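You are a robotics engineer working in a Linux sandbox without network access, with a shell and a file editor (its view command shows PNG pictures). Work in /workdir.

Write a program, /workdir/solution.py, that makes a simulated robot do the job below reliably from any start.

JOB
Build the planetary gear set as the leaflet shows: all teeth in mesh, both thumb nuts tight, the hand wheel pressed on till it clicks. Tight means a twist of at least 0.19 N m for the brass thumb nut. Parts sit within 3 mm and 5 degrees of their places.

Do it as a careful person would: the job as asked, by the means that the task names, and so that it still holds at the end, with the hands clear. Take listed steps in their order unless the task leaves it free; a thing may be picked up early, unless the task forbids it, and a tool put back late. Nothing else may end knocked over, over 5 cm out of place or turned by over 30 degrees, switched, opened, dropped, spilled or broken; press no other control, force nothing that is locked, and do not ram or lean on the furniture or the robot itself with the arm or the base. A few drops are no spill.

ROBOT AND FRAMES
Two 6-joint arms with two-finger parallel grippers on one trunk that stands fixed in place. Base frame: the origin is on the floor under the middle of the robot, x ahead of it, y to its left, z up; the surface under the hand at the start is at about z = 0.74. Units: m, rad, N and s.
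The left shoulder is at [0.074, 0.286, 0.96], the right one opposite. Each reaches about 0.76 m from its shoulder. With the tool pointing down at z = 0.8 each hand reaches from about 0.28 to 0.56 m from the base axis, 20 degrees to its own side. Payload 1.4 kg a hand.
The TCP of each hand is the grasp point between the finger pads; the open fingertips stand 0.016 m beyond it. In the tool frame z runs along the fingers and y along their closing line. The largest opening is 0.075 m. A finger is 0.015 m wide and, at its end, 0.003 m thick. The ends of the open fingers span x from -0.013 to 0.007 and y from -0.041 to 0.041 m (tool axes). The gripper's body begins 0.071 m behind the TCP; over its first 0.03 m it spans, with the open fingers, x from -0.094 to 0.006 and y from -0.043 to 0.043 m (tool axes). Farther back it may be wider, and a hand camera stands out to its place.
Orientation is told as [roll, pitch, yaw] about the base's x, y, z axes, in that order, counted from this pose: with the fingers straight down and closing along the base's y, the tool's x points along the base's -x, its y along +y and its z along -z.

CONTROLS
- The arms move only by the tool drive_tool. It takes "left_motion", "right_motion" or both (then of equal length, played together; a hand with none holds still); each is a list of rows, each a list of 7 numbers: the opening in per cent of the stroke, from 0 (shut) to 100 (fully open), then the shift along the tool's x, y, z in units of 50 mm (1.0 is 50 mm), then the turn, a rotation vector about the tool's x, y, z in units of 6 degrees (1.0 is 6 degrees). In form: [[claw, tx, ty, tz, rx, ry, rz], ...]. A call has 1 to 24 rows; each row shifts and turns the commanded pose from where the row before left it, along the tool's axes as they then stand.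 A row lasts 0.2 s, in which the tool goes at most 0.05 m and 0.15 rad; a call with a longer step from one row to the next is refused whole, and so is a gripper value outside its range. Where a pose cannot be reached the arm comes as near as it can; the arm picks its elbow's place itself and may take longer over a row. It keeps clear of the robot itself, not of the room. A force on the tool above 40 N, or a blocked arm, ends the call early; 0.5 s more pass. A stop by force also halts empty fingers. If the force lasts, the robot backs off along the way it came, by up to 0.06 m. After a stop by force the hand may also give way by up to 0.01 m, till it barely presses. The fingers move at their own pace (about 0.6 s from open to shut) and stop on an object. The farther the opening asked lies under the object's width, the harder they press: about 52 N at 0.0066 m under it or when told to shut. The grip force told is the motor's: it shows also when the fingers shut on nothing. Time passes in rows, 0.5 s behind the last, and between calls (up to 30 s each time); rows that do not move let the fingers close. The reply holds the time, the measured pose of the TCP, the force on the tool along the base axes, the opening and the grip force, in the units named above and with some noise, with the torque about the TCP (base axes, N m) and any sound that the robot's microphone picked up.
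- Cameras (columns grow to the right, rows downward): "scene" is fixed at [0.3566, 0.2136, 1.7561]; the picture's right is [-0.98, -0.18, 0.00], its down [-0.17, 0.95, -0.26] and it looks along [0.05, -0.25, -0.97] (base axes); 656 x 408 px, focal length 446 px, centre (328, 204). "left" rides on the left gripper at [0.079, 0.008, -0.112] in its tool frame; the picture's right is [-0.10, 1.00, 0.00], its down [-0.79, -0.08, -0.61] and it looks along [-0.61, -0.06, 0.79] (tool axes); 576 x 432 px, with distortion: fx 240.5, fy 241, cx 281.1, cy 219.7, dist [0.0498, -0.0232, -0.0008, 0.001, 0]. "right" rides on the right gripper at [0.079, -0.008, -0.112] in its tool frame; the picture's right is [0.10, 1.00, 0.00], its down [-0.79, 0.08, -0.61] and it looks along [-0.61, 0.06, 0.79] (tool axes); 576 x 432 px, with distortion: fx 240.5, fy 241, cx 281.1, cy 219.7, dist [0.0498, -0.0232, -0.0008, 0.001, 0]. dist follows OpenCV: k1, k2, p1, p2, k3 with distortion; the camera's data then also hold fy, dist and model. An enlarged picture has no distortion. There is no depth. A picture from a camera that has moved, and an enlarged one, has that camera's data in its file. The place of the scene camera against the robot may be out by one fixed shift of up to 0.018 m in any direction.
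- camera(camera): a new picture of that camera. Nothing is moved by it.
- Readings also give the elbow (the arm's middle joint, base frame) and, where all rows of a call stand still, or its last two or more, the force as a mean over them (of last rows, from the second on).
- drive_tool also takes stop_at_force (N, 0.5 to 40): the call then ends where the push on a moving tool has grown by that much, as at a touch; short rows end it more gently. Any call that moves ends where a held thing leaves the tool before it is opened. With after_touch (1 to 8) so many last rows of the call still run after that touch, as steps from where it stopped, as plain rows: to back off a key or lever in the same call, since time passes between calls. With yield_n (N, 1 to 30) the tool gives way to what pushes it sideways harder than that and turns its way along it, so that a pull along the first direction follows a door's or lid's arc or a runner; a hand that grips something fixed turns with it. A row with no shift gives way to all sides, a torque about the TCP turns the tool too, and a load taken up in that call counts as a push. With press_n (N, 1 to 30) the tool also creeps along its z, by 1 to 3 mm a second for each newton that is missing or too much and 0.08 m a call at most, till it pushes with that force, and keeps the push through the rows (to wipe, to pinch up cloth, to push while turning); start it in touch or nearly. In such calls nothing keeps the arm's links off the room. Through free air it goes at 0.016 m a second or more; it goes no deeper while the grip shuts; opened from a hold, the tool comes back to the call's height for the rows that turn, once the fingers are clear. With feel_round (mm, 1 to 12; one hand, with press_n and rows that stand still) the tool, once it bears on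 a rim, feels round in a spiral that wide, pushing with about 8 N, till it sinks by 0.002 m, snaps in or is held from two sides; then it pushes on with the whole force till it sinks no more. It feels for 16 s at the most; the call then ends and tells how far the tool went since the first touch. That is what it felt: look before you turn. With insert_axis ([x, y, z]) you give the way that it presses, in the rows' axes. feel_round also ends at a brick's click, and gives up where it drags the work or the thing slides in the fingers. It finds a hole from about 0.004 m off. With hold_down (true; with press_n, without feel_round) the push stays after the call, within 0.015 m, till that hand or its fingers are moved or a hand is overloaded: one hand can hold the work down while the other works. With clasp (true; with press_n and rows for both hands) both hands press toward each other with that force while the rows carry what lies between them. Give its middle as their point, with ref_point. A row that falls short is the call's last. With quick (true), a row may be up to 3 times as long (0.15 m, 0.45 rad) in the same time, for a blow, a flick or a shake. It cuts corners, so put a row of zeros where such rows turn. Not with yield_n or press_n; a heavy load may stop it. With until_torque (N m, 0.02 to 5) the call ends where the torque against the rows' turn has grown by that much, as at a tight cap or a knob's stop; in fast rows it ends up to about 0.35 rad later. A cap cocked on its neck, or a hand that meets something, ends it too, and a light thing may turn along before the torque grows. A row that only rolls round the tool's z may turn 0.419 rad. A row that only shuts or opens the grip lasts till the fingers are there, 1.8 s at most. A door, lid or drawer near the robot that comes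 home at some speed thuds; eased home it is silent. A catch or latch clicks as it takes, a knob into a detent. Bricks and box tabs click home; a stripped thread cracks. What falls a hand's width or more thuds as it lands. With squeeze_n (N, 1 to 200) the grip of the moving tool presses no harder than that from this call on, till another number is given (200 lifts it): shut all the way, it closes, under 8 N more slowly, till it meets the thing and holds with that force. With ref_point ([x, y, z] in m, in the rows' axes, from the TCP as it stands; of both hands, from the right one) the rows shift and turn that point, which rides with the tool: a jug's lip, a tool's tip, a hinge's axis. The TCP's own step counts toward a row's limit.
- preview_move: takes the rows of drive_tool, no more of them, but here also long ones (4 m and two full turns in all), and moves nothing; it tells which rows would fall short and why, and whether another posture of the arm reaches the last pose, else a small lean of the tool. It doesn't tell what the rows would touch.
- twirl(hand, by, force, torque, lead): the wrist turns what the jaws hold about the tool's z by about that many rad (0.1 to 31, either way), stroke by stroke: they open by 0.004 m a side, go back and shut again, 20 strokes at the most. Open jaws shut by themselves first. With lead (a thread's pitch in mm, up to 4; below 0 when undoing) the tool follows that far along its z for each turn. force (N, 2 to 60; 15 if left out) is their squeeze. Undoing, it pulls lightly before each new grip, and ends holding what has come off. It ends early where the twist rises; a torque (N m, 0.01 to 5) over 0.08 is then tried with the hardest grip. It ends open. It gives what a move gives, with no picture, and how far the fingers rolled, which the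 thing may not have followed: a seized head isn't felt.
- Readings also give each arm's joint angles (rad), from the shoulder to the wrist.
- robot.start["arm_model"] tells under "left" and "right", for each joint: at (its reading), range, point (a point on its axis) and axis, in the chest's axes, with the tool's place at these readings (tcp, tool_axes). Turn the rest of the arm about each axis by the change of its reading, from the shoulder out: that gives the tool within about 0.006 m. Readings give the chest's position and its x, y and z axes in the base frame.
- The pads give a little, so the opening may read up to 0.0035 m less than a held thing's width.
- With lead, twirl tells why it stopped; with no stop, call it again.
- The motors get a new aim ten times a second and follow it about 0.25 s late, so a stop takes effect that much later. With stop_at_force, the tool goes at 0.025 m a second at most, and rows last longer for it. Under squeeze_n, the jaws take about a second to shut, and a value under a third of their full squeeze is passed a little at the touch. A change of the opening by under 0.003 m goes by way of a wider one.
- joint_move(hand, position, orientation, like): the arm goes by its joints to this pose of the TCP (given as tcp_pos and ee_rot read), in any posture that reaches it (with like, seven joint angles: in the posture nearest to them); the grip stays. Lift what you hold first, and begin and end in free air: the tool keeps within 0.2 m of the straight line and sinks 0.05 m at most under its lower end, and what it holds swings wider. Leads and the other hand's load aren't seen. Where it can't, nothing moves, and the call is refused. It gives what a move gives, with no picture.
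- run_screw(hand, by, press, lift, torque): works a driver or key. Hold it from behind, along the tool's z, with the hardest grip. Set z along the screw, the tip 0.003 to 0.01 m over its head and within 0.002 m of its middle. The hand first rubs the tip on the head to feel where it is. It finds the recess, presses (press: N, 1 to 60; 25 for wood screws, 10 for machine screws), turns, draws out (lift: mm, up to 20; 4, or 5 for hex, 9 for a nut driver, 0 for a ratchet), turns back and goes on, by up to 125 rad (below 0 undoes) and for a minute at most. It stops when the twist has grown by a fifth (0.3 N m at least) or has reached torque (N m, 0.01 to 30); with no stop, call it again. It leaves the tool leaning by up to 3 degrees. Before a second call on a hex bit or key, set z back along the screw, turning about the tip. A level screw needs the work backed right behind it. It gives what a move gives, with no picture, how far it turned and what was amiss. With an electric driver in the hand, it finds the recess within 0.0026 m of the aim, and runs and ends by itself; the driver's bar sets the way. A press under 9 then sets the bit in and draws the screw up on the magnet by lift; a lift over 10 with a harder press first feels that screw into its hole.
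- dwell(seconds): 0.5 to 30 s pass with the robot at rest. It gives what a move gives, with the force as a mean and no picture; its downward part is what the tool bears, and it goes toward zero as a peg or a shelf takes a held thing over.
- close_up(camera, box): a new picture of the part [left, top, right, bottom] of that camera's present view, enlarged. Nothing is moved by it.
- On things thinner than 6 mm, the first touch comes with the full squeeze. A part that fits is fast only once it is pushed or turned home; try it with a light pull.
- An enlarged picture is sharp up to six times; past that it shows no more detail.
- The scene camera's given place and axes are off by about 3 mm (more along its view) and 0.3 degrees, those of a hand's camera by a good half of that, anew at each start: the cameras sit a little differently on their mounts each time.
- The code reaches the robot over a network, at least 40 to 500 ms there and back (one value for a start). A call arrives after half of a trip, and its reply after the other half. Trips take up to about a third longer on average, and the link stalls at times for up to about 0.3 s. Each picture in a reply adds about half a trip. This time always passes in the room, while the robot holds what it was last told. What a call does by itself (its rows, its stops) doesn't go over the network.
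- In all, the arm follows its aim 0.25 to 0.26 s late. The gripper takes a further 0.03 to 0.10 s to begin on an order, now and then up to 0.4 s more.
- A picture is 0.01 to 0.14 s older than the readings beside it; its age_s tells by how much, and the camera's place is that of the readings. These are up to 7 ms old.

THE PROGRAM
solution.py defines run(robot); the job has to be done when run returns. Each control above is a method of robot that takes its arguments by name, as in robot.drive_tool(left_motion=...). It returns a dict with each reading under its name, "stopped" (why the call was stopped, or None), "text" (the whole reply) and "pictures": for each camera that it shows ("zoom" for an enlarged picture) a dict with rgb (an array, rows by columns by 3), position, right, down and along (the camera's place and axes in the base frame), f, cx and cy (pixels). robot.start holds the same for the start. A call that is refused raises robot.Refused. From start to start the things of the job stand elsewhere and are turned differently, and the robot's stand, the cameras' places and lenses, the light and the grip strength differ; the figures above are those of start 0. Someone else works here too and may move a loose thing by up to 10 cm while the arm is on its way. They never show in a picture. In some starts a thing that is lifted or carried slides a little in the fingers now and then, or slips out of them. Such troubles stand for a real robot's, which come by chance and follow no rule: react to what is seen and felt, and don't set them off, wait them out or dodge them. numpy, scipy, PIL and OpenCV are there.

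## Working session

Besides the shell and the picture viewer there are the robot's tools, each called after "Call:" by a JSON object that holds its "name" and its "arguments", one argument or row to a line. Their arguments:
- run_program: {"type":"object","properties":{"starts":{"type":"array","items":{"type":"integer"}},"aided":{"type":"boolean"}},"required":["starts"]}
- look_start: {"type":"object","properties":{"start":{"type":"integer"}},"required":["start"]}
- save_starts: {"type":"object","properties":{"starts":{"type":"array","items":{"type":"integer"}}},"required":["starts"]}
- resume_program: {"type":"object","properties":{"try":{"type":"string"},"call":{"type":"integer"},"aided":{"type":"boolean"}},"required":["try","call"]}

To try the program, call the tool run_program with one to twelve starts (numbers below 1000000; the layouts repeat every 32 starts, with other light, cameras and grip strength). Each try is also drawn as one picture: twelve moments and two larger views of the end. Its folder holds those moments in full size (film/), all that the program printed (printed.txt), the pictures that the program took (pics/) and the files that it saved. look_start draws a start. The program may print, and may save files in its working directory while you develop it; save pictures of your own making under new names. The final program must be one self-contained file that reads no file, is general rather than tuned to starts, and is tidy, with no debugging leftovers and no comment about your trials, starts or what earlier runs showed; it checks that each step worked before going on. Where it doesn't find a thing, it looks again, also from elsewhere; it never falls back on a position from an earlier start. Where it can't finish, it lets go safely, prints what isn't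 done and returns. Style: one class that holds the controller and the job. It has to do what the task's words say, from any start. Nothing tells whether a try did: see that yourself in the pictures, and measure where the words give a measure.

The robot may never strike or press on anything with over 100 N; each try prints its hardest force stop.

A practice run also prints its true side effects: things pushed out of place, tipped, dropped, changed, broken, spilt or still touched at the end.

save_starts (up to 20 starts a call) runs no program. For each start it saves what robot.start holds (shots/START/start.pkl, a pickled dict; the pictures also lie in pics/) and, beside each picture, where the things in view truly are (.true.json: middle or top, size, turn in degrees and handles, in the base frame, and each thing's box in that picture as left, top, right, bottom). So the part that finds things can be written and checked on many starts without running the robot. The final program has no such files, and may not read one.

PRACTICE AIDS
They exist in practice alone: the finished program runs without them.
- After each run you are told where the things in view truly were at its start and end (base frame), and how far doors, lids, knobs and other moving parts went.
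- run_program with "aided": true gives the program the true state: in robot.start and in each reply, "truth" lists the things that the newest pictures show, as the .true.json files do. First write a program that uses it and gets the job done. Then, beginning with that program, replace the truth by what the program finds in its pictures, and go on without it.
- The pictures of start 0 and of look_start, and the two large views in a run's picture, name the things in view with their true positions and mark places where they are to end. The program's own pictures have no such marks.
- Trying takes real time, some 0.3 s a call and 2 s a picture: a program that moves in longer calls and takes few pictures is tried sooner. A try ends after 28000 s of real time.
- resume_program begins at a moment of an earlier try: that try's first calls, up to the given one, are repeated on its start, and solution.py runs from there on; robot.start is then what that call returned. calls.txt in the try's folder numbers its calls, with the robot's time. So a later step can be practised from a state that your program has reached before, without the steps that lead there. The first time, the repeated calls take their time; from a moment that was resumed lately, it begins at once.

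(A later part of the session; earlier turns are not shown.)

View /workdir/pics/m.png

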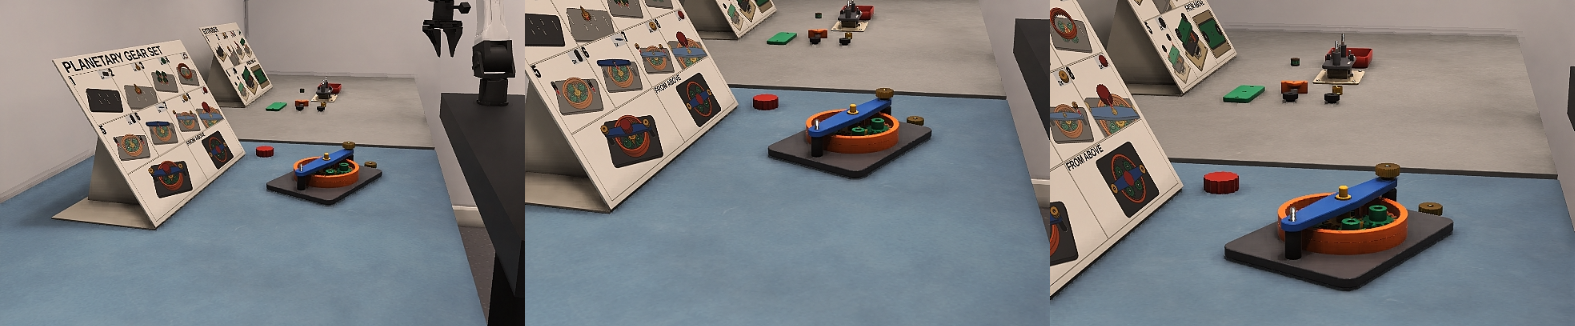

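```bash
cd /workdir; ls; wc -l src/*.py; cat src/a_base.py
```

```text
dev
pics
runs
shots
solution.py
src
start0
   397 src/a_base.py
   276 src/b_vision.py
   868 src/c_job.py
    12 src/cfg.py
    86 src/d_dev.py
  1541 src/final.py
  3180 total
"""Builds the planetary gear set.

The scene camera takes stock of the parts. Each arm is calibrated by looking at the plate, and the
plate is drawn to where the arms reach it well. Every part is then measured by the hand's camera
before it is gripped, measured again in the fingers over the plate, lowered gently and checked.
"""
import functools
import itertools
import math
from types import SimpleNamespace as Record

import cv2
import numpy as np
from scipy.optimize import least_squares

MM = 1e-3
DEG = math.pi / 180
UP = np.array([0.0, 0.0, 1.0])
TABLE = 0.74
TRANSIT = TABLE + 0.076  # hands and what they carry pass above this height
PITCH = 1 * MM  # of the posts' thread
TIGHT = 0.3  # N m as read: the 0.19 that is asked, the wrist's friction and a margin


# ---------------------------------------------------------------- poses

def rot(x=0.0, y=0.0, z=0.0):
    """The matrix of a rotation vector."""
    return cv2.Rodrigues(np.array([x, y, z], float))[0]


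def rotvec(R):
    v = np.array([R[2, 1] - R[1, 2], R[0, 2] - R[2, 0], R[1, 0] - R[0, 1]]) / 2
    sine = np.linalg.norm(v)
    return v if sine < 1e-9 else v * math.atan2(sine, (np.trace(R[:3, :3]) - 1) / 2) / sine


def pose(p=(0, 0, 0), R=None):
    T = np.eye(4)
    T[:3, 3] = p
    if R is not None:
        T[:3, :3] = R
    return T


def twist(x):
    return pose(x[:3], rot(*x[3:]))


def spin(angle, p=(0, 0, 0)):
    return pose(p, rot(z=angle))


def inv(T):
    return pose(-T[:3, :3].T @ T[:3, 3], T[:3, :3].T)


def apply(T, P):
    return np.asarray(P, float) @ T[:3, :3].T + T[:3, 3]


def raised(T, dz):
    return pose(dz * UP) @ T


def heading(T):
    return math.atan2(T[1, 0], T[0, 0])


def lean(T):
    return math.acos(np.clip(T[2, 2], -1, 1))


def level(T, z=None):
    """The pose set upright, at its own height or at the given one."""
    return spin(heading(T), [*T[:2, 3], T[2, 3] if z is None else z])


def wrap(angle, period=2 * math.pi):
    return (angle + period / 2) % period - period / 2


def gap(A, B):
    """The horizontal distance of two poses."""
    return float(np.linalg.norm(A[:2, 3] - B[:2, 3]))


def turn_between(A, B):
    return float(np.linalg.norm(rotvec(A[:3, :3].T @ B[:3, :3])))


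def camera_pose(picture):
    u, _, vt = np.linalg.svd(np.array([picture[k] for k in ("right", "down", "along")]).T)
    return pose(picture["position"], u @ vt)


# ---------------------------------------------------------------- arms

SHOULDER, UPPER_ARM, FOREARM, WRIST_LINK = 0.02, 0.264, 0.2523, 0.074
WRIST = np.array([-0.044, 0, -0.1663])  # in the tool frame
DOWN = np.diag([-1.0, 1, -1])
JOINT_LOW = np.array([-2.0, -1.0, 0.33, -1.15, -1.3, -1.92])
JOINT_HIGH = np.array([2.0, 1.95, 2.65, 1.7, 1.3, 1.92])
JOINT_STOPS = np.array([[-2.5, -1.5, 0.12, -1.28, -1.5, -2.04], [2.5, 2.04, 2.8, 1.76, 1.5, 2.04]])
STIFFNESS = np.array([80, 80, 80, 10, 10, 10])  # of the joints, N m/rad
# Expected sizes of an arm's errors: its base, joint zeros, sag by reach and the camera's mount.
ARM_ERRORS = np.r_[[12 * MM] * 2, 3 * MM, [0.1 * DEG] * 2, DEG, [2 * DEG] * 6, [0.02] * 3,
                   [1.5 * MM] * 3, [0.2 * DEG] * 3]


def tool_pose(p, yaw=0.0, pitch=0.0, roll=0.0):
    return pose(p, rot(z=yaw) @ rot(y=pitch) @ rot(x=roll) @ DOWN)


def forward(base, q):
    """The tool's pose for the joint angles: swing, shoulder, elbow, wrist, side tilt and roll."""
    swing, shoulder, elbow, wrist, side, roll = q
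    pitch = shoulder + elbow + wrist - math.pi
    r = SHOULDER + UPPER_ARM * math.sin(shoulder) + FOREARM * math.sin(shoulder + elbow)
    z = UPPER_ARM * math.cos(shoulder) + FOREARM * math.cos(shoulder + elbow)
    centre = rot(z=swing) @ [r - WRIST_LINK * math.sin(pitch), 0, z - WRIST_LINK * math.cos(pitch)]
    R = rot(z=swing) @ rot(y=pitch) @ rot(x=side) @ rot(z=roll) @ DOWN
    return pose(base + centre - R @ WRIST, R)


def inverse(base, T):
    """The joint angles for a pose of the tool; out of reach, those of the stretched arm."""
    x, y, z = apply(T, WRIST) - base
    swing = math.atan2(y, x)
    M = rot(z=-swing) @ T[:3, :3] @ DOWN
    pitch = math.atan2(M[0, 2], M[2, 2])
    r, z = math.hypot(x, y) - SHOULDER + WRIST_LINK * math.sin(pitch), z + WRIST_LINK * math.cos(pitch)
    cosine = (r * r + z * z - UPPER_ARM ** 2 - FOREARM ** 2) / (2 * UPPER_ARM * FOREARM)
    elbow = math.acos(max(-1, min(1, cosine)))
    shoulder = math.atan2(r, z) - math.atan2(FOREARM * math.sin(elbow), UPPER_ARM + FOREARM * math.cos(elbow))
    return np.array([swing, shoulder, elbow, pitch + math.pi - shoulder - elbow,
                     -math.asin(max(-1, min(1, M[1, 2]))), math.atan2(M[1, 0], M[1, 1])])


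def joint_errors(errors, q):
    """How far the joints truly stand from their readings."""
    hand = 0.13 * math.sin(q[1] + q[2] + q[3])
    fore = hand + FOREARM * math.sin(q[1] + q[2])
    return errors[6:12] + np.r_[0, errors[12:15] * [fore + UPPER_ARM * math.sin(q[1]), fore, hand], 0, 0]


def true_pose(base, errors, q):
    return twist(errors[:6]) @ forward(base, q + joint_errors(errors, q))


def joints_for(arm, T):
    """The readings at which the arm's tool truly stands at T."""
    q = true = inverse(arm.base, inv(twist(arm.errors[:6])) @ T)
    for _ in range(2):
        q = true - joint_errors(arm.errors, q)
    return q


def command_for(arm, T, push):
    """The command under which the tool stands at T and bears down with a force, and not sideways."""
    q = joints_for(arm, T)
    if push:
        levers = np.array([forward(arm.base, q - e)[2, 3] - forward(arm.base, q)[2, 3] for e in np.eye(6) * 1e-4]) / 1e-4
        q = q + push * levers / STIFFNESS
    return forward(arm.base, np.clip(q, *JOINT_STOPS))


def reaches(arm, T):
    q = joints_for(arm, T)
    return bool((q > JOINT_LOW).all() and (q < JOINT_HIGH).all())


def radius(arm, T):
    return float(np.linalg.norm(T[:2, 3] - arm.base[:2]))


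def to_cylinder(arm, T):
    """A tool pose as bearing, radius and height round the shoulder, with yaw, pitch and roll."""
    bearing = math.atan2(*(T[:2, 3] - arm.base[:2])[::-1])
    M = rot(z=-bearing) @ T[:3, :3] @ DOWN
    return np.array([bearing, radius(arm, T), T[2, 3], heading(M), -math.asin(M[2, 0]), math.atan2(M[2, 1], M[2, 2])])


def from_cylinder(arm, c):
    return tool_pose([*(arm.base[:2] + polar(c[1], c[0])[0]), c[2]], c[0] + c[3], c[4], c[5])


# Sections of a finger in the tool frame: z, from x, to x, thickness (mm).
FINGER = np.array([(16, -5, 7, 3), (-12, -29, 7, 8), (-35, -54, 7, 17), (-52, -90, 7, 25), (-100, -94, 7, 25)])
FINGER_TIP = np.array([7 * MM, 0, 16 * MM])
STROKE = 0.075


@functools.lru_cache
def finger_points(width):
    """Points on both fingers at this opening, in the tool frame."""
    points = []
    for z in np.r_[16:-36:-3, -40:-101:-12]:
        x0, x1, thick = (np.interp(-z, -FINGER[:, 0], FINGER[:, k]) for k in (1, 2, 3))
        points += itertools.product(np.linspace(x0, x1, int((x1 - x0) / 5) + 2),
                                    np.linspace(0, thick, int(thick / 5) + 2) + width / MM / 2, [z])
    points = np.array(points) * MM
    return np.vstack([points, points * [1, -1, 1]])


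def body_points(mount):
    """Points on the hand's camera, its stalk, the gripper's body and the wrist, in the tool frame."""
    cube = np.array(list(itertools.product(np.linspace(-1, 1, 5), repeat=3)))
    return np.vstack([apply(mount, cube * 0.016 - [0, 0, 0.01]), np.linspace(mount[:3, 3], WRIST, 24),
                      cube * [0.05, 0.043, 0.015] - [0.044, 0, 0.086], WRIST + cube * 0.05])


# ---------------------------------------------------------------- shapes (given in mm)

def polar(r, a):
    return np.c_[r * np.cos(a), r * np.sin(a)]


def toothed(n, flank):
    """The outline of n teeth, each flank given as (radius, half width) from root to tip."""
    steps = np.arange(0, len(flank) - 0.9, 0.5)
    r, w = (np.interp(steps, range(len(flank)), column) for column in zip(*flank))
    a = np.arcsin(w / r)
    r, a = np.r_[r, r[::-1], r[0]], np.r_[-a, a[::-1], math.pi / n]
    return polar(np.tile(r, n), (a + 2 * math.pi / n * np.arange(n)[:, None]).ravel())


def fluted(n, outer, depth):
    a = np.arange(8 * n) * math.pi / 4 / n
    return polar(outer - depth * (1 - np.cos(n * a)) / 2, a)


def rounded(discs, n=240):
    """The convex outline round discs (x, y, radius), in n even steps."""
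    a = np.arange(360) * DEG
    reach = [x * np.cos(a) + y * np.sin(a) + r for x, y, r in discs]
    x, y, r = np.array(discs, float)[np.argmax(reach, 0)].T
    P = np.c_[x, y] + polar(r, a)
    P = np.vstack([P, P[:1]])
    s = np.r_[0, np.cumsum(np.linalg.norm(np.diff(P, axis=0), axis=1))]
    return np.array([np.interp(np.arange(n) * s[-1] / n, s, column) for column in P.T]).T


def prism(outline, z0, z1, edges, at=(0, 0), hole=None, weight=1.0):
    """An upright solid; outline and hole are radii or polygons round its axis.

    edges names what pictures show of it: top rim, bottom rim, sides, the hole's rim and lower rim.
    """
    def loop(o):
        if np.isscalar(o):
            o = polar(o, np.linspace(0, 2 * math.pi, int(np.clip(6 * o, 24, 160)), endpoint=False))
        radii = np.interp(np.linspace(-math.pi, math.pi, 1441), np.arctan2(o[:, 1], o[:, 0]),
                          np.linalg.norm(o, axis=1), period=2 * math.pi)
        return o * MM, radii * MM

    s = Record(z0=z0 * MM, z1=z1 * MM, at=np.array(at) * MM, edges=edges, weight=weight,
               round=np.isscalar(outline), hole=None)
    s.outline, s.outer = loop(outline)
    s.radius = s.outer.max()
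    if hole is not None:
        s.hole, s.inner = loop(hole)
    return s


def loops(s, z):
    """The outline of a solid, and that of its hole, at a height."""
    return [np.c_[o + s.at, np.full(len(o), z)] for o in (s.outline, s.hole) if o is not None]


def corners(solids, T):
    return apply(T, np.vstack([loops(s, z)[0][::4] for s in solids for z in (s.z0, s.z1)]))


def inside(s, P, grow=0.0):
    """Which points lie in the solid, grown by a margin."""
    x, y = P[..., 0] - s.at[0], P[..., 1] - s.at[1]
    r, k = np.hypot(x, y), np.rint((np.arctan2(y, x) / math.pi + 1) * 720).astype(int)
    hit = (r < s.outer[k] + grow) & (P[..., 2] > s.z0 - grow) & (P[..., 2] < s.z1 + grow)
    return hit if s.hole is None else hit & (r > s.inner[k] - grow)


def blocked(solids, P, eye, grow=-0.12 * MM):
    """Which of the lines from the points P to the eye pass through the solids."""
    D = eye - P
    dz = np.where(np.abs(D[:, 2]) < 1e-7, 1e-7, D[:, 2])
    a = (D[:, :2] ** 2).sum(1) + 1e-12
    result = np.zeros(len(P), bool)
    for s in solids:
        Q = P[:, :2] - s.at
        b = (Q * D[:, :2]).sum(1)
        half = np.sqrt(np.maximum(b * b - a * ((Q * Q).sum(1) - (s.radius + grow) ** 2), 0))
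        low, high = (s.z0 - grow - P[:, 2]) / dz, (s.z1 + grow - P[:, 2]) / dz
        t0 = np.maximum(np.maximum(np.minimum(low, high), (-b - half) / a), 0)
        t1 = np.minimum(np.minimum(np.maximum(low, high), (-b + half) / a), 1)
        i = np.flatnonzero((t1 > t0) & ~result)
        t = t0[i, None] + (t1 - t0)[i, None] * np.linspace(0.002, 0.998, 16)
        result[i] = inside(s, P[i, None] + t[..., None] * D[i, None], grow).any(1)
    return result


def contour(solids, eye):
    """Points, tangents and weights along the edges that the solids may show to the eye."""
    out = []
    for s in solids:
        for key, loop, z in (("t", s.outline, s.z1), ("b", s.outline, s.z0),
                             ("h", s.hole, s.z1), ("l", s.hole, s.z0)):
            if key in s.edges:
                t = np.roll(loop, -1, 0) - np.roll(loop, 1, 0)
                t /= np.linalg.norm(t, axis=1)[:, None]
                out.append(np.c_[loop + s.at, np.full(len(t), z), t, np.tile([0, s.weight], (len(t), 1))])
        if "s" in s.edges:
            d = eye[:2] - s.at
            side = math.acos(min(1, s.radius / np.linalg.norm(d)))
            z = np.linspace(s.z0, s.z1, round((s.z1 - s.z0) / MM) + 2)[1:-1]
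            for xy in s.at + polar(s.radius, math.atan2(d[1], d[0]) + np.array([side, -side])):
                out.append(np.c_[np.tile(xy, (len(z), 1)), z, np.tile([0, 0, 1, s.weight], (len(z), 1))])
    out = np.vstack(out)
    return out[:, :3], out[:, 3:6], out[:, 6]


# ---------------------------------------------------------------- the kit

def kind(name, solids, colour, period, handles, seats=(), entry=0, outline=None, proud=0):
    """A kind of part; lengths in mm, angles in degrees.

    period: the turn after which it looks the same (0 for a round part)
    handles: (x, y, heading, height of the finger tips, width) for each way to grip it
    seats: (x, y, z) of its places on the plate; entry: how far above them it meets other parts
    outline: the solid whose outline is sought from above
    proud: how far above its place it rests till it is screwed or pressed home
    """
    return Record(name=name, solids=solids, colour=colour, period=period * DEG, entry=entry * MM, proud=proud * MM,
                  handles=[(spin(a * DEG, [x * MM, y * MM, z * MM]), w * MM) for x, y, a, z, w in handles],
                  seats=[pose(np.array(s) * MM) for s in seats], outline=outline or solids[0],
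                  height=max(s.z1 for s in solids), radius=solids[0].radius)


PINS = [(x, y) for x in (-25.46, 25.46) for y in (-25.46, 25.46)]
POSTS = [(-86, 0), (86, 0)]
TEETH = [prism(toothed(12, [(14.4, 2.4), (17, 2.27), (18.7, 1.72), (20.4, 0.7)]), 1.5, 10, "b"),
         prism(toothed(12, [(14.4, 1.2), (17, 1.06), (18.7, 0.85), (20.3, 0.4)]), 0, 12.5, "t")]
SLAB = rounded([(x, y, 14) for x in (-89.8, 89.8) for y in (-61.7, 61.7)])

PLATE = kind("plate", [prism(SLAB, 0, 11.1, "t", weight=2), prism(SLAB, 0, 1, "b", weight=0.4),
                       prism(3.9, 12, 21.9, "tbs")]
             + [prism(3.9, 12, 32.9, "tbs", at) for at in PINS]
             + [prism(2.9, 12, 60, "bs", at, weight=0.5) for at in POSTS],
             "solid", 180, [(x, y, a, z, 7.8) for a in range(0, 360, 20)
                           for x, y, z in [(0, 0, 14)] + [(*at, 20) for at in PINS]])
SUN = kind("sun gear", TEETH + [prism(7.45, 12, 38.7, "tbs"), prism(4.4, 38.7, 47.6, "tbs")], "yellow", 30,
           [(0, 0, a, 22, 15) for a in (0, 15)], [(0, 0, 12)], 10, prism(17.5, 0, 20, ""))
PLANET = kind("planet gear", TEETH + [prism(8.95, 12, 24, "tbsh", hole=4.17)], "green", 30,
              [(0, 0, a, 15, 18) for a in (0, 15)], [(*at, 12) for at in PINS], 21, prism(17.5, 0, 16, ""))
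RING = kind("ring gear", [prism(65, 0, 21.5, "tbsh", hole=57.3),
                          prism(60, 0.3, 10, "l", hole=toothed(36, [(51.7, 4.0), (54, 3.0), (57.2, 1.4)]), weight=0.5),
                          prism(60, 0, 11.9, "h", hole=toothed(36, [(51.6, 4.06), (54, 3.5), (57.2, 3.1)]), weight=0.5)],
            "warm", 10, [(0, y, 0, 14.5, 7.7) for y in (-61.2, 61.2)], [(0, 0, 12)], 13,
            prism(65, 0, 22, "", hole=54))
SLEEVE = kind("spacer sleeve", [prism(7.85, 0, 27.7, "tbs"), prism(3.3, 27.1, 27.65, "")], "dark", 0,
              [(0, 0, 0, 15, 16)], [(*at, 12) for at in POSTS], 49)
BRIDGE = kind("bridge", [prism(rounded([(86, 0, 10.6), (-86, 0, 10.6), (0, 0, 16.6)]), 0, 8.1, "tbh", hole=7.9)],
              "blue", 180, [(x, 0, 0, 1.5, 33.6 - abs(x) / 8) for x in (0, -25, 25)], [(0, 0, 40)], 21)
HOOK = kind("bridge", BRIDGE.solids, "blue", 180, [(0, 0, a, 3, 0) for a in range(0, 360, 15)])  # by its hole
NUT = kind("thumb nut", [prism(fluted(18, 12.8, 0.75), 4.9, 14, "tbh", hole=3.75), prism(6, 0, 4.85, "")], "brass", 20,
           [(0, 0, 0, 4, 26)], [(*at, 48) for at in POSTS], 13, prism(12.5, 6, 14, ""), 6)
WHEEL = kind("hand wheel", [prism(fluted(14, 21.1, 1.8), 0, 16, "tb")], "red", 360 / 14,
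             [(0, 0, 0, 4, 42)], [(0, 0, 50.3)], 9, prism(20, 0, 16, ""), 5)
LEAFLET_ORDER = [SUN, PLANET, RING, SLEEVE, BRIDGE, NUT, WHEEL]
TILTS = (-30, -20, 0, 10, 20, 30, 40, 45, 50, 55)  # degrees by which the fingers may lean


def plate_with(parts):
    """The plate and the parts on it as one kind. What may turn or shift in its place only hides the rest."""
    solids = list(PLATE.solids)
    for part in parts:
        turn = rot(z=heading(part.pose))[:2, :2].T / MM
        x, y, z = part.pose[:3, 3] / MM
        for s in part.kind.solids:
            firm = part.kind is BRIDGE or (s.round and part.kind is not RING)
            solids.append(prism(s.outline @ turn, z + s.z0 / MM, z + s.z1 / MM, s.edges if firm else "", (x, y),
                                None if s.hole is None else s.hole @ turn))
    return Record(**{**vars(PLATE), "solids": solids})


def turns(k):
    """The turns that leave a part of this kind as it looks."""
    step = k.period or 15 * DEG
    return [spin(a) for a in np.arange(0, 2 * math.pi - step / 2, step)]


def grasp(handle, tilt):
    """The tool's pose for a handle, leaning about the fingers' closing line."""
    T = tool_pose([0, 0, 0], pitch=-tilt)
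    tip = np.array([np.interp(tilt / DEG, [-30, 0, 45, 55], [-8, -7, 0, -3]), 0, 12 * math.sin(max(0, -tilt))]) * MM
    return handle @ pose(tip - apply(T, FINGER_TIP)) @ T
```

```bash
cd /workdir; cat src/b_vision.py
```

```text
# ---------------------------------------------------------------- pictures

MAT_COLOUR = np.log([146, 176, 193]).astype(np.float32)


def pixel(view, P):
    """Where points of the base frame lie in a view."""
    X = apply(inv(view.pose), P)
    return X[..., :2] / np.maximum(X[..., 2:], 1e-3) * view.f + view.centre


def sample(image, uv, border=cv2.BORDER_REPLICATE):
    uv = np.clip(uv, -1e4, 1e4).astype(np.float32)
    return cv2.remap(image, uv[..., 0], uv[..., 1], cv2.INTER_LINEAR, borderMode=border)


def make_view(picture, T, cast):
    """A picture taken from the pose T, freed of its camera's colour cast."""
    rgb = picture["rgb"].astype(np.float32)
    return Record(pose=T, f=picture["f"], centre=np.array([picture["cx"], picture["cy"]]) - 0.5,
                  size=np.array(rgb.shape[1::-1]), clear=np.ones(rgb.shape[:2], np.float32), masks={},
                  tone=cv2.GaussianBlur(np.sqrt(rgb + 8) * 14, (0, 0), 0.7),
                  log=np.log(cv2.GaussianBlur(rgb, (0, 0), 0.7) + 6) - cast)


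def colour_cast(view):
    """How the mat, which is the commonest light blue on the table, differs from its usual colour."""
    x, y = np.meshgrid(np.arange(0.32, 0.64, 0.003), np.arange(-0.3, 0.45, 0.003))
    uv = pixel(view, np.dstack([x, y, np.full_like(x, TABLE)]))
    colours = sample(view.log, uv)[sample(view.clear, uv, cv2.BORDER_CONSTANT) > 0.5]
    r, g, b = colours.T
    colours = colours[(b - r > 0.03) & (b - r < 0.65) & (b - g < 0.3) & (b - g > -0.05)]
    if len(colours) < 200:
        raise RuntimeError("the mat is not in view")
    return np.median(colours[colours[:, 1] >= np.median(colours[:, 1])], axis=0) - MAT_COLOUR


def colour_mask(view, colour):
    """From -1 to 1: how surely each pixel has this colour; 0 where the fingers hide it."""
    if colour not in view.masks:
        r, g, b = cv2.split(view.log)
        light = g - MAT_COLOUR[1]
        warm = np.minimum(np.maximum(r, g - 0.15) - b - 0.22, 0.25 - (g - r))
        terms = {"green": lambda: (g - r - 0.35, 2 * (g - b - 0.04)),
                 "blue": lambda: (b - r - 0.62, 2 * (b - g - 0.26)),
                 "warm": lambda: (warm,),
                 "yellow": lambda: (warm, 0.68 - (r - g)),
                 "brass": lambda: (np.maximum(warm, np.minimum(0.15 - (b - r), 2 * (light - 0.1))), 0.68 - (r - g)),
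                 "red": lambda: (warm, r - g - 0.55),
                 "dark": lambda: (2 * (0.3 - np.abs(b - r)), 0.25 - (g - r), -0.85 - light),
                 "solid": lambda: (-0.15 * colour_mask(view, "mat"),),
                 "mat": lambda: (2 * (b - r - 0.165), 2 * (g - r - 0.07), 0.66 - (b - r), b - g + 0.06, light + 1.5)}
        view.masks[colour] = np.clip(np.minimum.reduce(terms[colour]()) / 0.15, -1, 1) * view.clear
    return view.masks[colour]


def silhouette(view, solids, T, shrink):
    """The solids' shadow in a view that is shrunk by a whole factor."""
    image = np.zeros(view.size[::-1] // shrink, np.uint8)
    for s in solids:
        ends = pixel(view, apply(T, [[*s.at, s.z0], [*s.at, s.z1]]))
        for z in np.linspace(s.z0, s.z1, 2 + min(30, int(np.linalg.norm(ends[1] - ends[0]) / shrink / 1.5))):
            uv = [np.clip(pixel(view, apply(T, o)), -1e4, 1e4) for o in loops(s, z)]
            cv2.fillPoly(image, [np.int32(((o + 0.5) / shrink - 0.5) * 16) for o in uv], 1, shift=4)
    return image


def search(view, k, poses, reach, sigma):
    """The pose, moved across the view by up to reach, whose shadow best matches the part's colour.

    Its distance is the likeliest one for a place whose errors are sigma.
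    """
    eye, place = view.pose[:3, 3], poses[0][:3, 3]
    scale = view.f / np.linalg.norm(place - eye)
    shrink = max(1, int(0.45 * MM * scale))
    w, h = view.size // shrink
    mask = cv2.resize(colour_mask(view, k.colour)[:h * shrink, :w * shrink], (w, h), interpolation=cv2.INTER_AREA)
    pad, rim = int(reach * scale / shrink) + 1, 2 * int(0.08 * k.radius * scale / shrink) + 3
    mask = cv2.copyMakeBorder(mask, pad, pad, pad, pad, cv2.BORDER_CONSTANT, value=0)
    best = -math.inf, poses[0], np.zeros(2)
    for T in poses:
        shadow = silhouette(view, k.solids, T, shrink)
        wider = cv2.dilate(shadow, np.ones((rim, rim), np.uint8))
        x, y, w, h = cv2.boundingRect(wider)
        if w:
            template = (np.float32(2) * shadow - wider)[y:y + h, x:x + w]
            scores = cv2.matchTemplate(mask[y:y + h + 2 * pad, x:x + w + 2 * pad], template, cv2.TM_CCORR)
            _, score, _, peak = cv2.minMaxLoc(scores)
            if score > best[0]:
                best = score, T, (np.array(peak) - pad) * shrink
    _, T, shift = best
    ray = view.pose[:3, :3] @ np.r_[(pixel(view, place) + shift - view.centre) / view.f, 1]
    weighted = ray / np.square(sigma[:3])
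    return pose(eye + ray * (weighted @ (place - eye)) / (weighted @ ray), T[:3, :3])


def measure(view, solids, T, reach, mask=None, others=()):
    """Finds the solids' edges in a view, within reach of where the pose T puts them.

    With a mask, only the outer outline is sought, as the border of that mask.
    others are the things that may hide the edges.
    """
    eye = apply(inv(T), view.pose[:3, 3])
    P, tangent, weight = contour(solids, eye)
    uv = pixel(view, apply(T, P))
    keep = (uv > 3).all(1) & (uv < view.size - 4).all(1) & (sample(view.clear, uv[None])[0] > 0.99)
    keep &= ~blocked(solids, P, eye)
    for other in others:
        into = inv(other.pose) @ T
        keep &= ~blocked(other.kind.solids, apply(into, P), apply(into, eye), 0.5 * MM)
    normal = np.cross(tangent, eye - P)
    normal /= np.linalg.norm(normal, axis=1)[:, None] + 1e-12
    if mask is not None:
        left, right = (blocked(solids, eye + 2 * (P + side * 0.4 * MM * normal - eye), eye, 0) for side in (1, -1))
        keep &= left != right
        normal[left] *= -1
    if not keep.any():
        return None
    P, uv, normal, weight = P[keep], uv[keep], normal[keep], weight[keep]
    along = pixel(view, apply(T, P + 1e-4 * tangent[keep])) - uv
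    across = along[:, ::-1] * [-1, 1] / (np.linalg.norm(along, axis=1)[:, None] + 1e-12)
    outward = ((pixel(view, apply(T, P + 1e-4 * normal)) - uv) * across).sum(1)
    across *= np.sign(outward)[:, None]
    scale = np.abs(outward) / 1e-4 + 1e-9
    span = max(2.0, reach * np.median(scale))
    s = np.arange(-round(2 * span) - 3, round(2 * span) + 4) / 2
    lines = uv[:, None] + s[:, None] * across[:, None]
    if mask is None:
        profile = sum(sample(view.tone, lines + k * across[:, None, ::-1] * [1, -1]) for k in (-1, 0, 1)) / 3
        slope = (np.linalg.norm(profile[:, 2:] - profile[:, :-2], axis=2) - 1.2) / 6
    else:
        profile = sample(mask, lines)
        slope = (profile[:, :-2] - profile[:, 2:]) * (np.abs(profile[:, :-2] + profile[:, 2:]) < 1.6) * 3
    s, rows = s[2:-2], np.arange(len(P))
    before, here, after = slope[:, :-2], slope[:, 1:-1], slope[:, 2:]
    peaks = np.sqrt(np.maximum(here, 0)) * (here >= before) * (here > after) * np.exp(-(s / span) ** 2)
    k = peaks.argmax(1)
    a, b, c = before[rows, k], here[rows, k], after[rows, k]
    offset = s[k] + np.clip((a - c) / np.minimum(a - 2 * b + c, -1e-6), -1, 1) / 4
    return Record(P=P, uv=uv, normal=normal, miss=offset / scale, scale=scale, weight=weight,
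                  found=np.clip(b, 0, 1) * (peaks[rows, k] > 0))


def fit(view, k, guess, sigma, others=(), start=None, coarse=(3, 2, 1), fine=(0.7, 0.5, 0.4)):
    """The pose of a part that best matches the view and a guess whose errors are sigma (mm, degrees).

    The outline of its colour is matched within the coarse reaches, then all its edges within the
    fine ones (mm). The result tells what share of the edges was found in place, and how many.
    """
    stiffness = np.diag(1 / (np.array(sigma) * np.repeat([MM, DEG], 3)) ** 2)
    T = guess if start is None else start
    for reach, mask in [(r, colour_mask(view, k.colour)) for r in coarse] + [(r, None) for r in fine]:
        m = measure(view, k.solids, T, reach * MM, mask, others)
        if m is None:
            good, weight = np.zeros(1), np.ones(1)
            continue
        J = np.c_[m.normal, np.cross(m.P, m.normal)]
        noise = np.hypot(0.1 * MM, 0.35 / m.scale)
        back = inv(T) @ guess
        back = np.r_[back[:3, 3], rotvec(back)]
        x = np.zeros(6)
        for _ in range(5):
            error = (m.miss - J @ x) / np.maximum(0.6 * reach * MM, 2 * noise)
            w = m.weight * m.found / (1 + error ** 2) ** 2 / noise ** 2 / 8
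            x = np.linalg.solve(J.T @ (J * w[:, None]) + stiffness, J.T @ (w * m.miss) + stiffness @ back)
        T = T @ twist(x)
        good, weight = (np.abs(m.miss - J @ x) < 2.2 * noise) & (m.found > 0.1), m.weight
    return Record(kind=k, pose=T, share=float(good @ weight / weight.sum()), count=int(good.sum()), shown=len(good))


def find(view, thing, sigma, reach, others=()):
    """Fits a thing that may lie as far as reach from its pose, and be turned a little."""
    k, start = thing.kind, thing.pose
    angles = np.arange(-4, 4) * min(k.period / 8, 3.75 * DEG) if k.period else [0]
    for span in (reach, 4 * MM):
        start = search(view, k, [pose(start[:3, 3], thing.pose[:3, :3]) @ spin(a) for a in angles], span, sigma)
    guess = pose(thing.pose[:3, 3], start[:3, :3])
    ways = [(guess, start, (3, 2, 1), ())] if k.radius < 0.05 else \
        [(guess, start, (8, 5, 3, 2, 1), wide) for wide in ((), (4, 3, 2, 1.2))]
    ways += [(thing.pose, thing.pose, (), wide) for wide in ((1.2,), (3, 2, 1.2))]
    return max((fit(view, k, guess, sigma, others, start, coarse, wide + (0.7, 0.5, 0.4))
                for guess, start, coarse, wide in ways), key=lambda seen: seen.share * math.sqrt(seen.count))


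# ---------------------------------------------------------------- maps of the table

CELL = 1.5 * MM
MAP_ORIGIN = np.array([0.05, -0.66])
MAP_SHAPE = 880, 540
MAP_POINTS = np.dstack(np.meshgrid(*(np.arange(n) for n in MAP_SHAPE[::-1]))) * CELL + MAP_ORIGIN
STAND = np.where((MAP_POINTS[..., 0] < 0.168) & (np.abs(MAP_POINTS[..., 1]) < 0.44), 0.885, 0)  # bears the arms


def cell(P):
    return (np.asarray(P)[..., :2] - MAP_ORIGIN) / CELL


def lookup(image, P):
    column, row = np.moveaxis(np.clip(np.rint(cell(P)).astype(int), 0, np.array(MAP_SHAPE[::-1]) - 1), -1, 0)
    return image[row, column]


def disc(r):
    n = 2 * round(r / CELL) + 1
    return cv2.getStructuringElement(cv2.MORPH_ELLIPSE, (n, n))


def draw(image, polygons, value=1):
    cv2.fillPoly(image, [np.int32(cell(P) * 16) for P in polygons], value, shift=4)
    return image


def footprints(things):
    """The map of what the things cover."""
    image = np.zeros(MAP_SHAPE, np.uint8)
    for t in things:
        draw(image, [apply(t.pose, loops(t.kind.solids[0], 0)[0])])
    return image


def heights(things):
    """The map of how high the things stand."""
    image = np.full(MAP_SHAPE, TABLE - 0.01, np.float32)
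    tops = [[apply(t.pose, o) for o in loops(s, s.z1)] for t in things for s in t.kind.solids]
    for top in sorted(tops, key=lambda top: top[0][:, 2].max()):
        draw(image, top, float(top[0][:, 2].max()))
    return image


def distances(covered):
    """The map of the distance to what is covered."""
    return cv2.distanceTransform(np.uint8(covered == 0), cv2.DIST_L2, 5) * CELL


def overhead(views, colour, z):
    """The map of where the views show a colour, taking it to lie at the height z."""
    total = 0
    for view in views:
        lens = np.array([[view.f, 0, view.centre[0]], [0, view.f, view.centre[1]], [0, 0, 1]])
        plane = np.array([[CELL, 0, MAP_ORIGIN[0]], [0, CELL, MAP_ORIGIN[1]], [0, 0, z], [0, 0, 1]])
        total = total + cv2.warpPerspective(colour_mask(view, colour), lens @ inv(view.pose)[:3] @ plane,
                                            MAP_SHAPE[::-1], flags=cv2.INTER_LINEAR | cv2.WARP_INVERSE_MAP)
    return np.uint8(total > 0)


def spot(views, k, ground):
    """Where patches of this kind's colour and shape lie amid the ground, with a score for each."""
    mask = overhead(views, k.colour, TABLE + (k.outline.z0 + k.outline.z1) / 2)
    if k.colour == "dark":
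        _, labels, boxes, _ = cv2.connectedComponentsWithStats(mask)
        mask *= (boxes[:, 2:4].max(1) * CELL < 0.08)[labels]
    shrink = 1 if k.outline.round else 4
    mask, ground = (cv2.resize(np.float32(m), None, fx=1 / shrink, fy=1 / shrink, interpolation=cv2.INTER_AREA)
                    for m in (mask, ground))
    step = CELL * shrink
    half = int((k.radius + 0.016) / step)
    best, angles = np.zeros_like(mask), np.zeros_like(mask)
    for angle in [0.0] if k.outline.round else np.arange(0, math.pi, 3 * DEG):
        outline = [np.int32((apply(spin(angle), o)[:, :2] / step + half) * 16) for o in loops(k.outline, 0)]
        shape = cv2.fillPoly(np.zeros((2 * half + 1,) * 2, np.float32), outline, 1, shift=4)
        rim = cv2.dilate(shape, disc(0.012 / shrink)) - cv2.dilate(shape, disc(0.003 / shrink))
        score = cv2.filter2D(mask, -1, shape / shape.sum() - rim / rim.sum())
        score *= np.clip(cv2.filter2D(ground, -1, rim / rim.sum()) / 0.45, 0, 1)
        angles[score > best] = angle
        best = np.maximum(best, score)
    found = []
    while len(found) < 8 and best.max() > 0.45:
        _, score, _, peak = cv2.minMaxLoc(best)
        near = cv2.circle(np.zeros(best.shape, np.uint8), peak, int(1.7 * k.radius / step), 1, -1) > 0
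        middle = np.argwhere(near & (best > score - 0.03)).mean(0)[::-1]
        place = MAP_ORIGIN + ((middle + 0.5) * shrink - 0.5) * CELL
        found.append(Record(kind=k, score=score, pose=spin(angles[peak[::-1]], [*place, TABLE])))
        best[near] = 0
    return found
```

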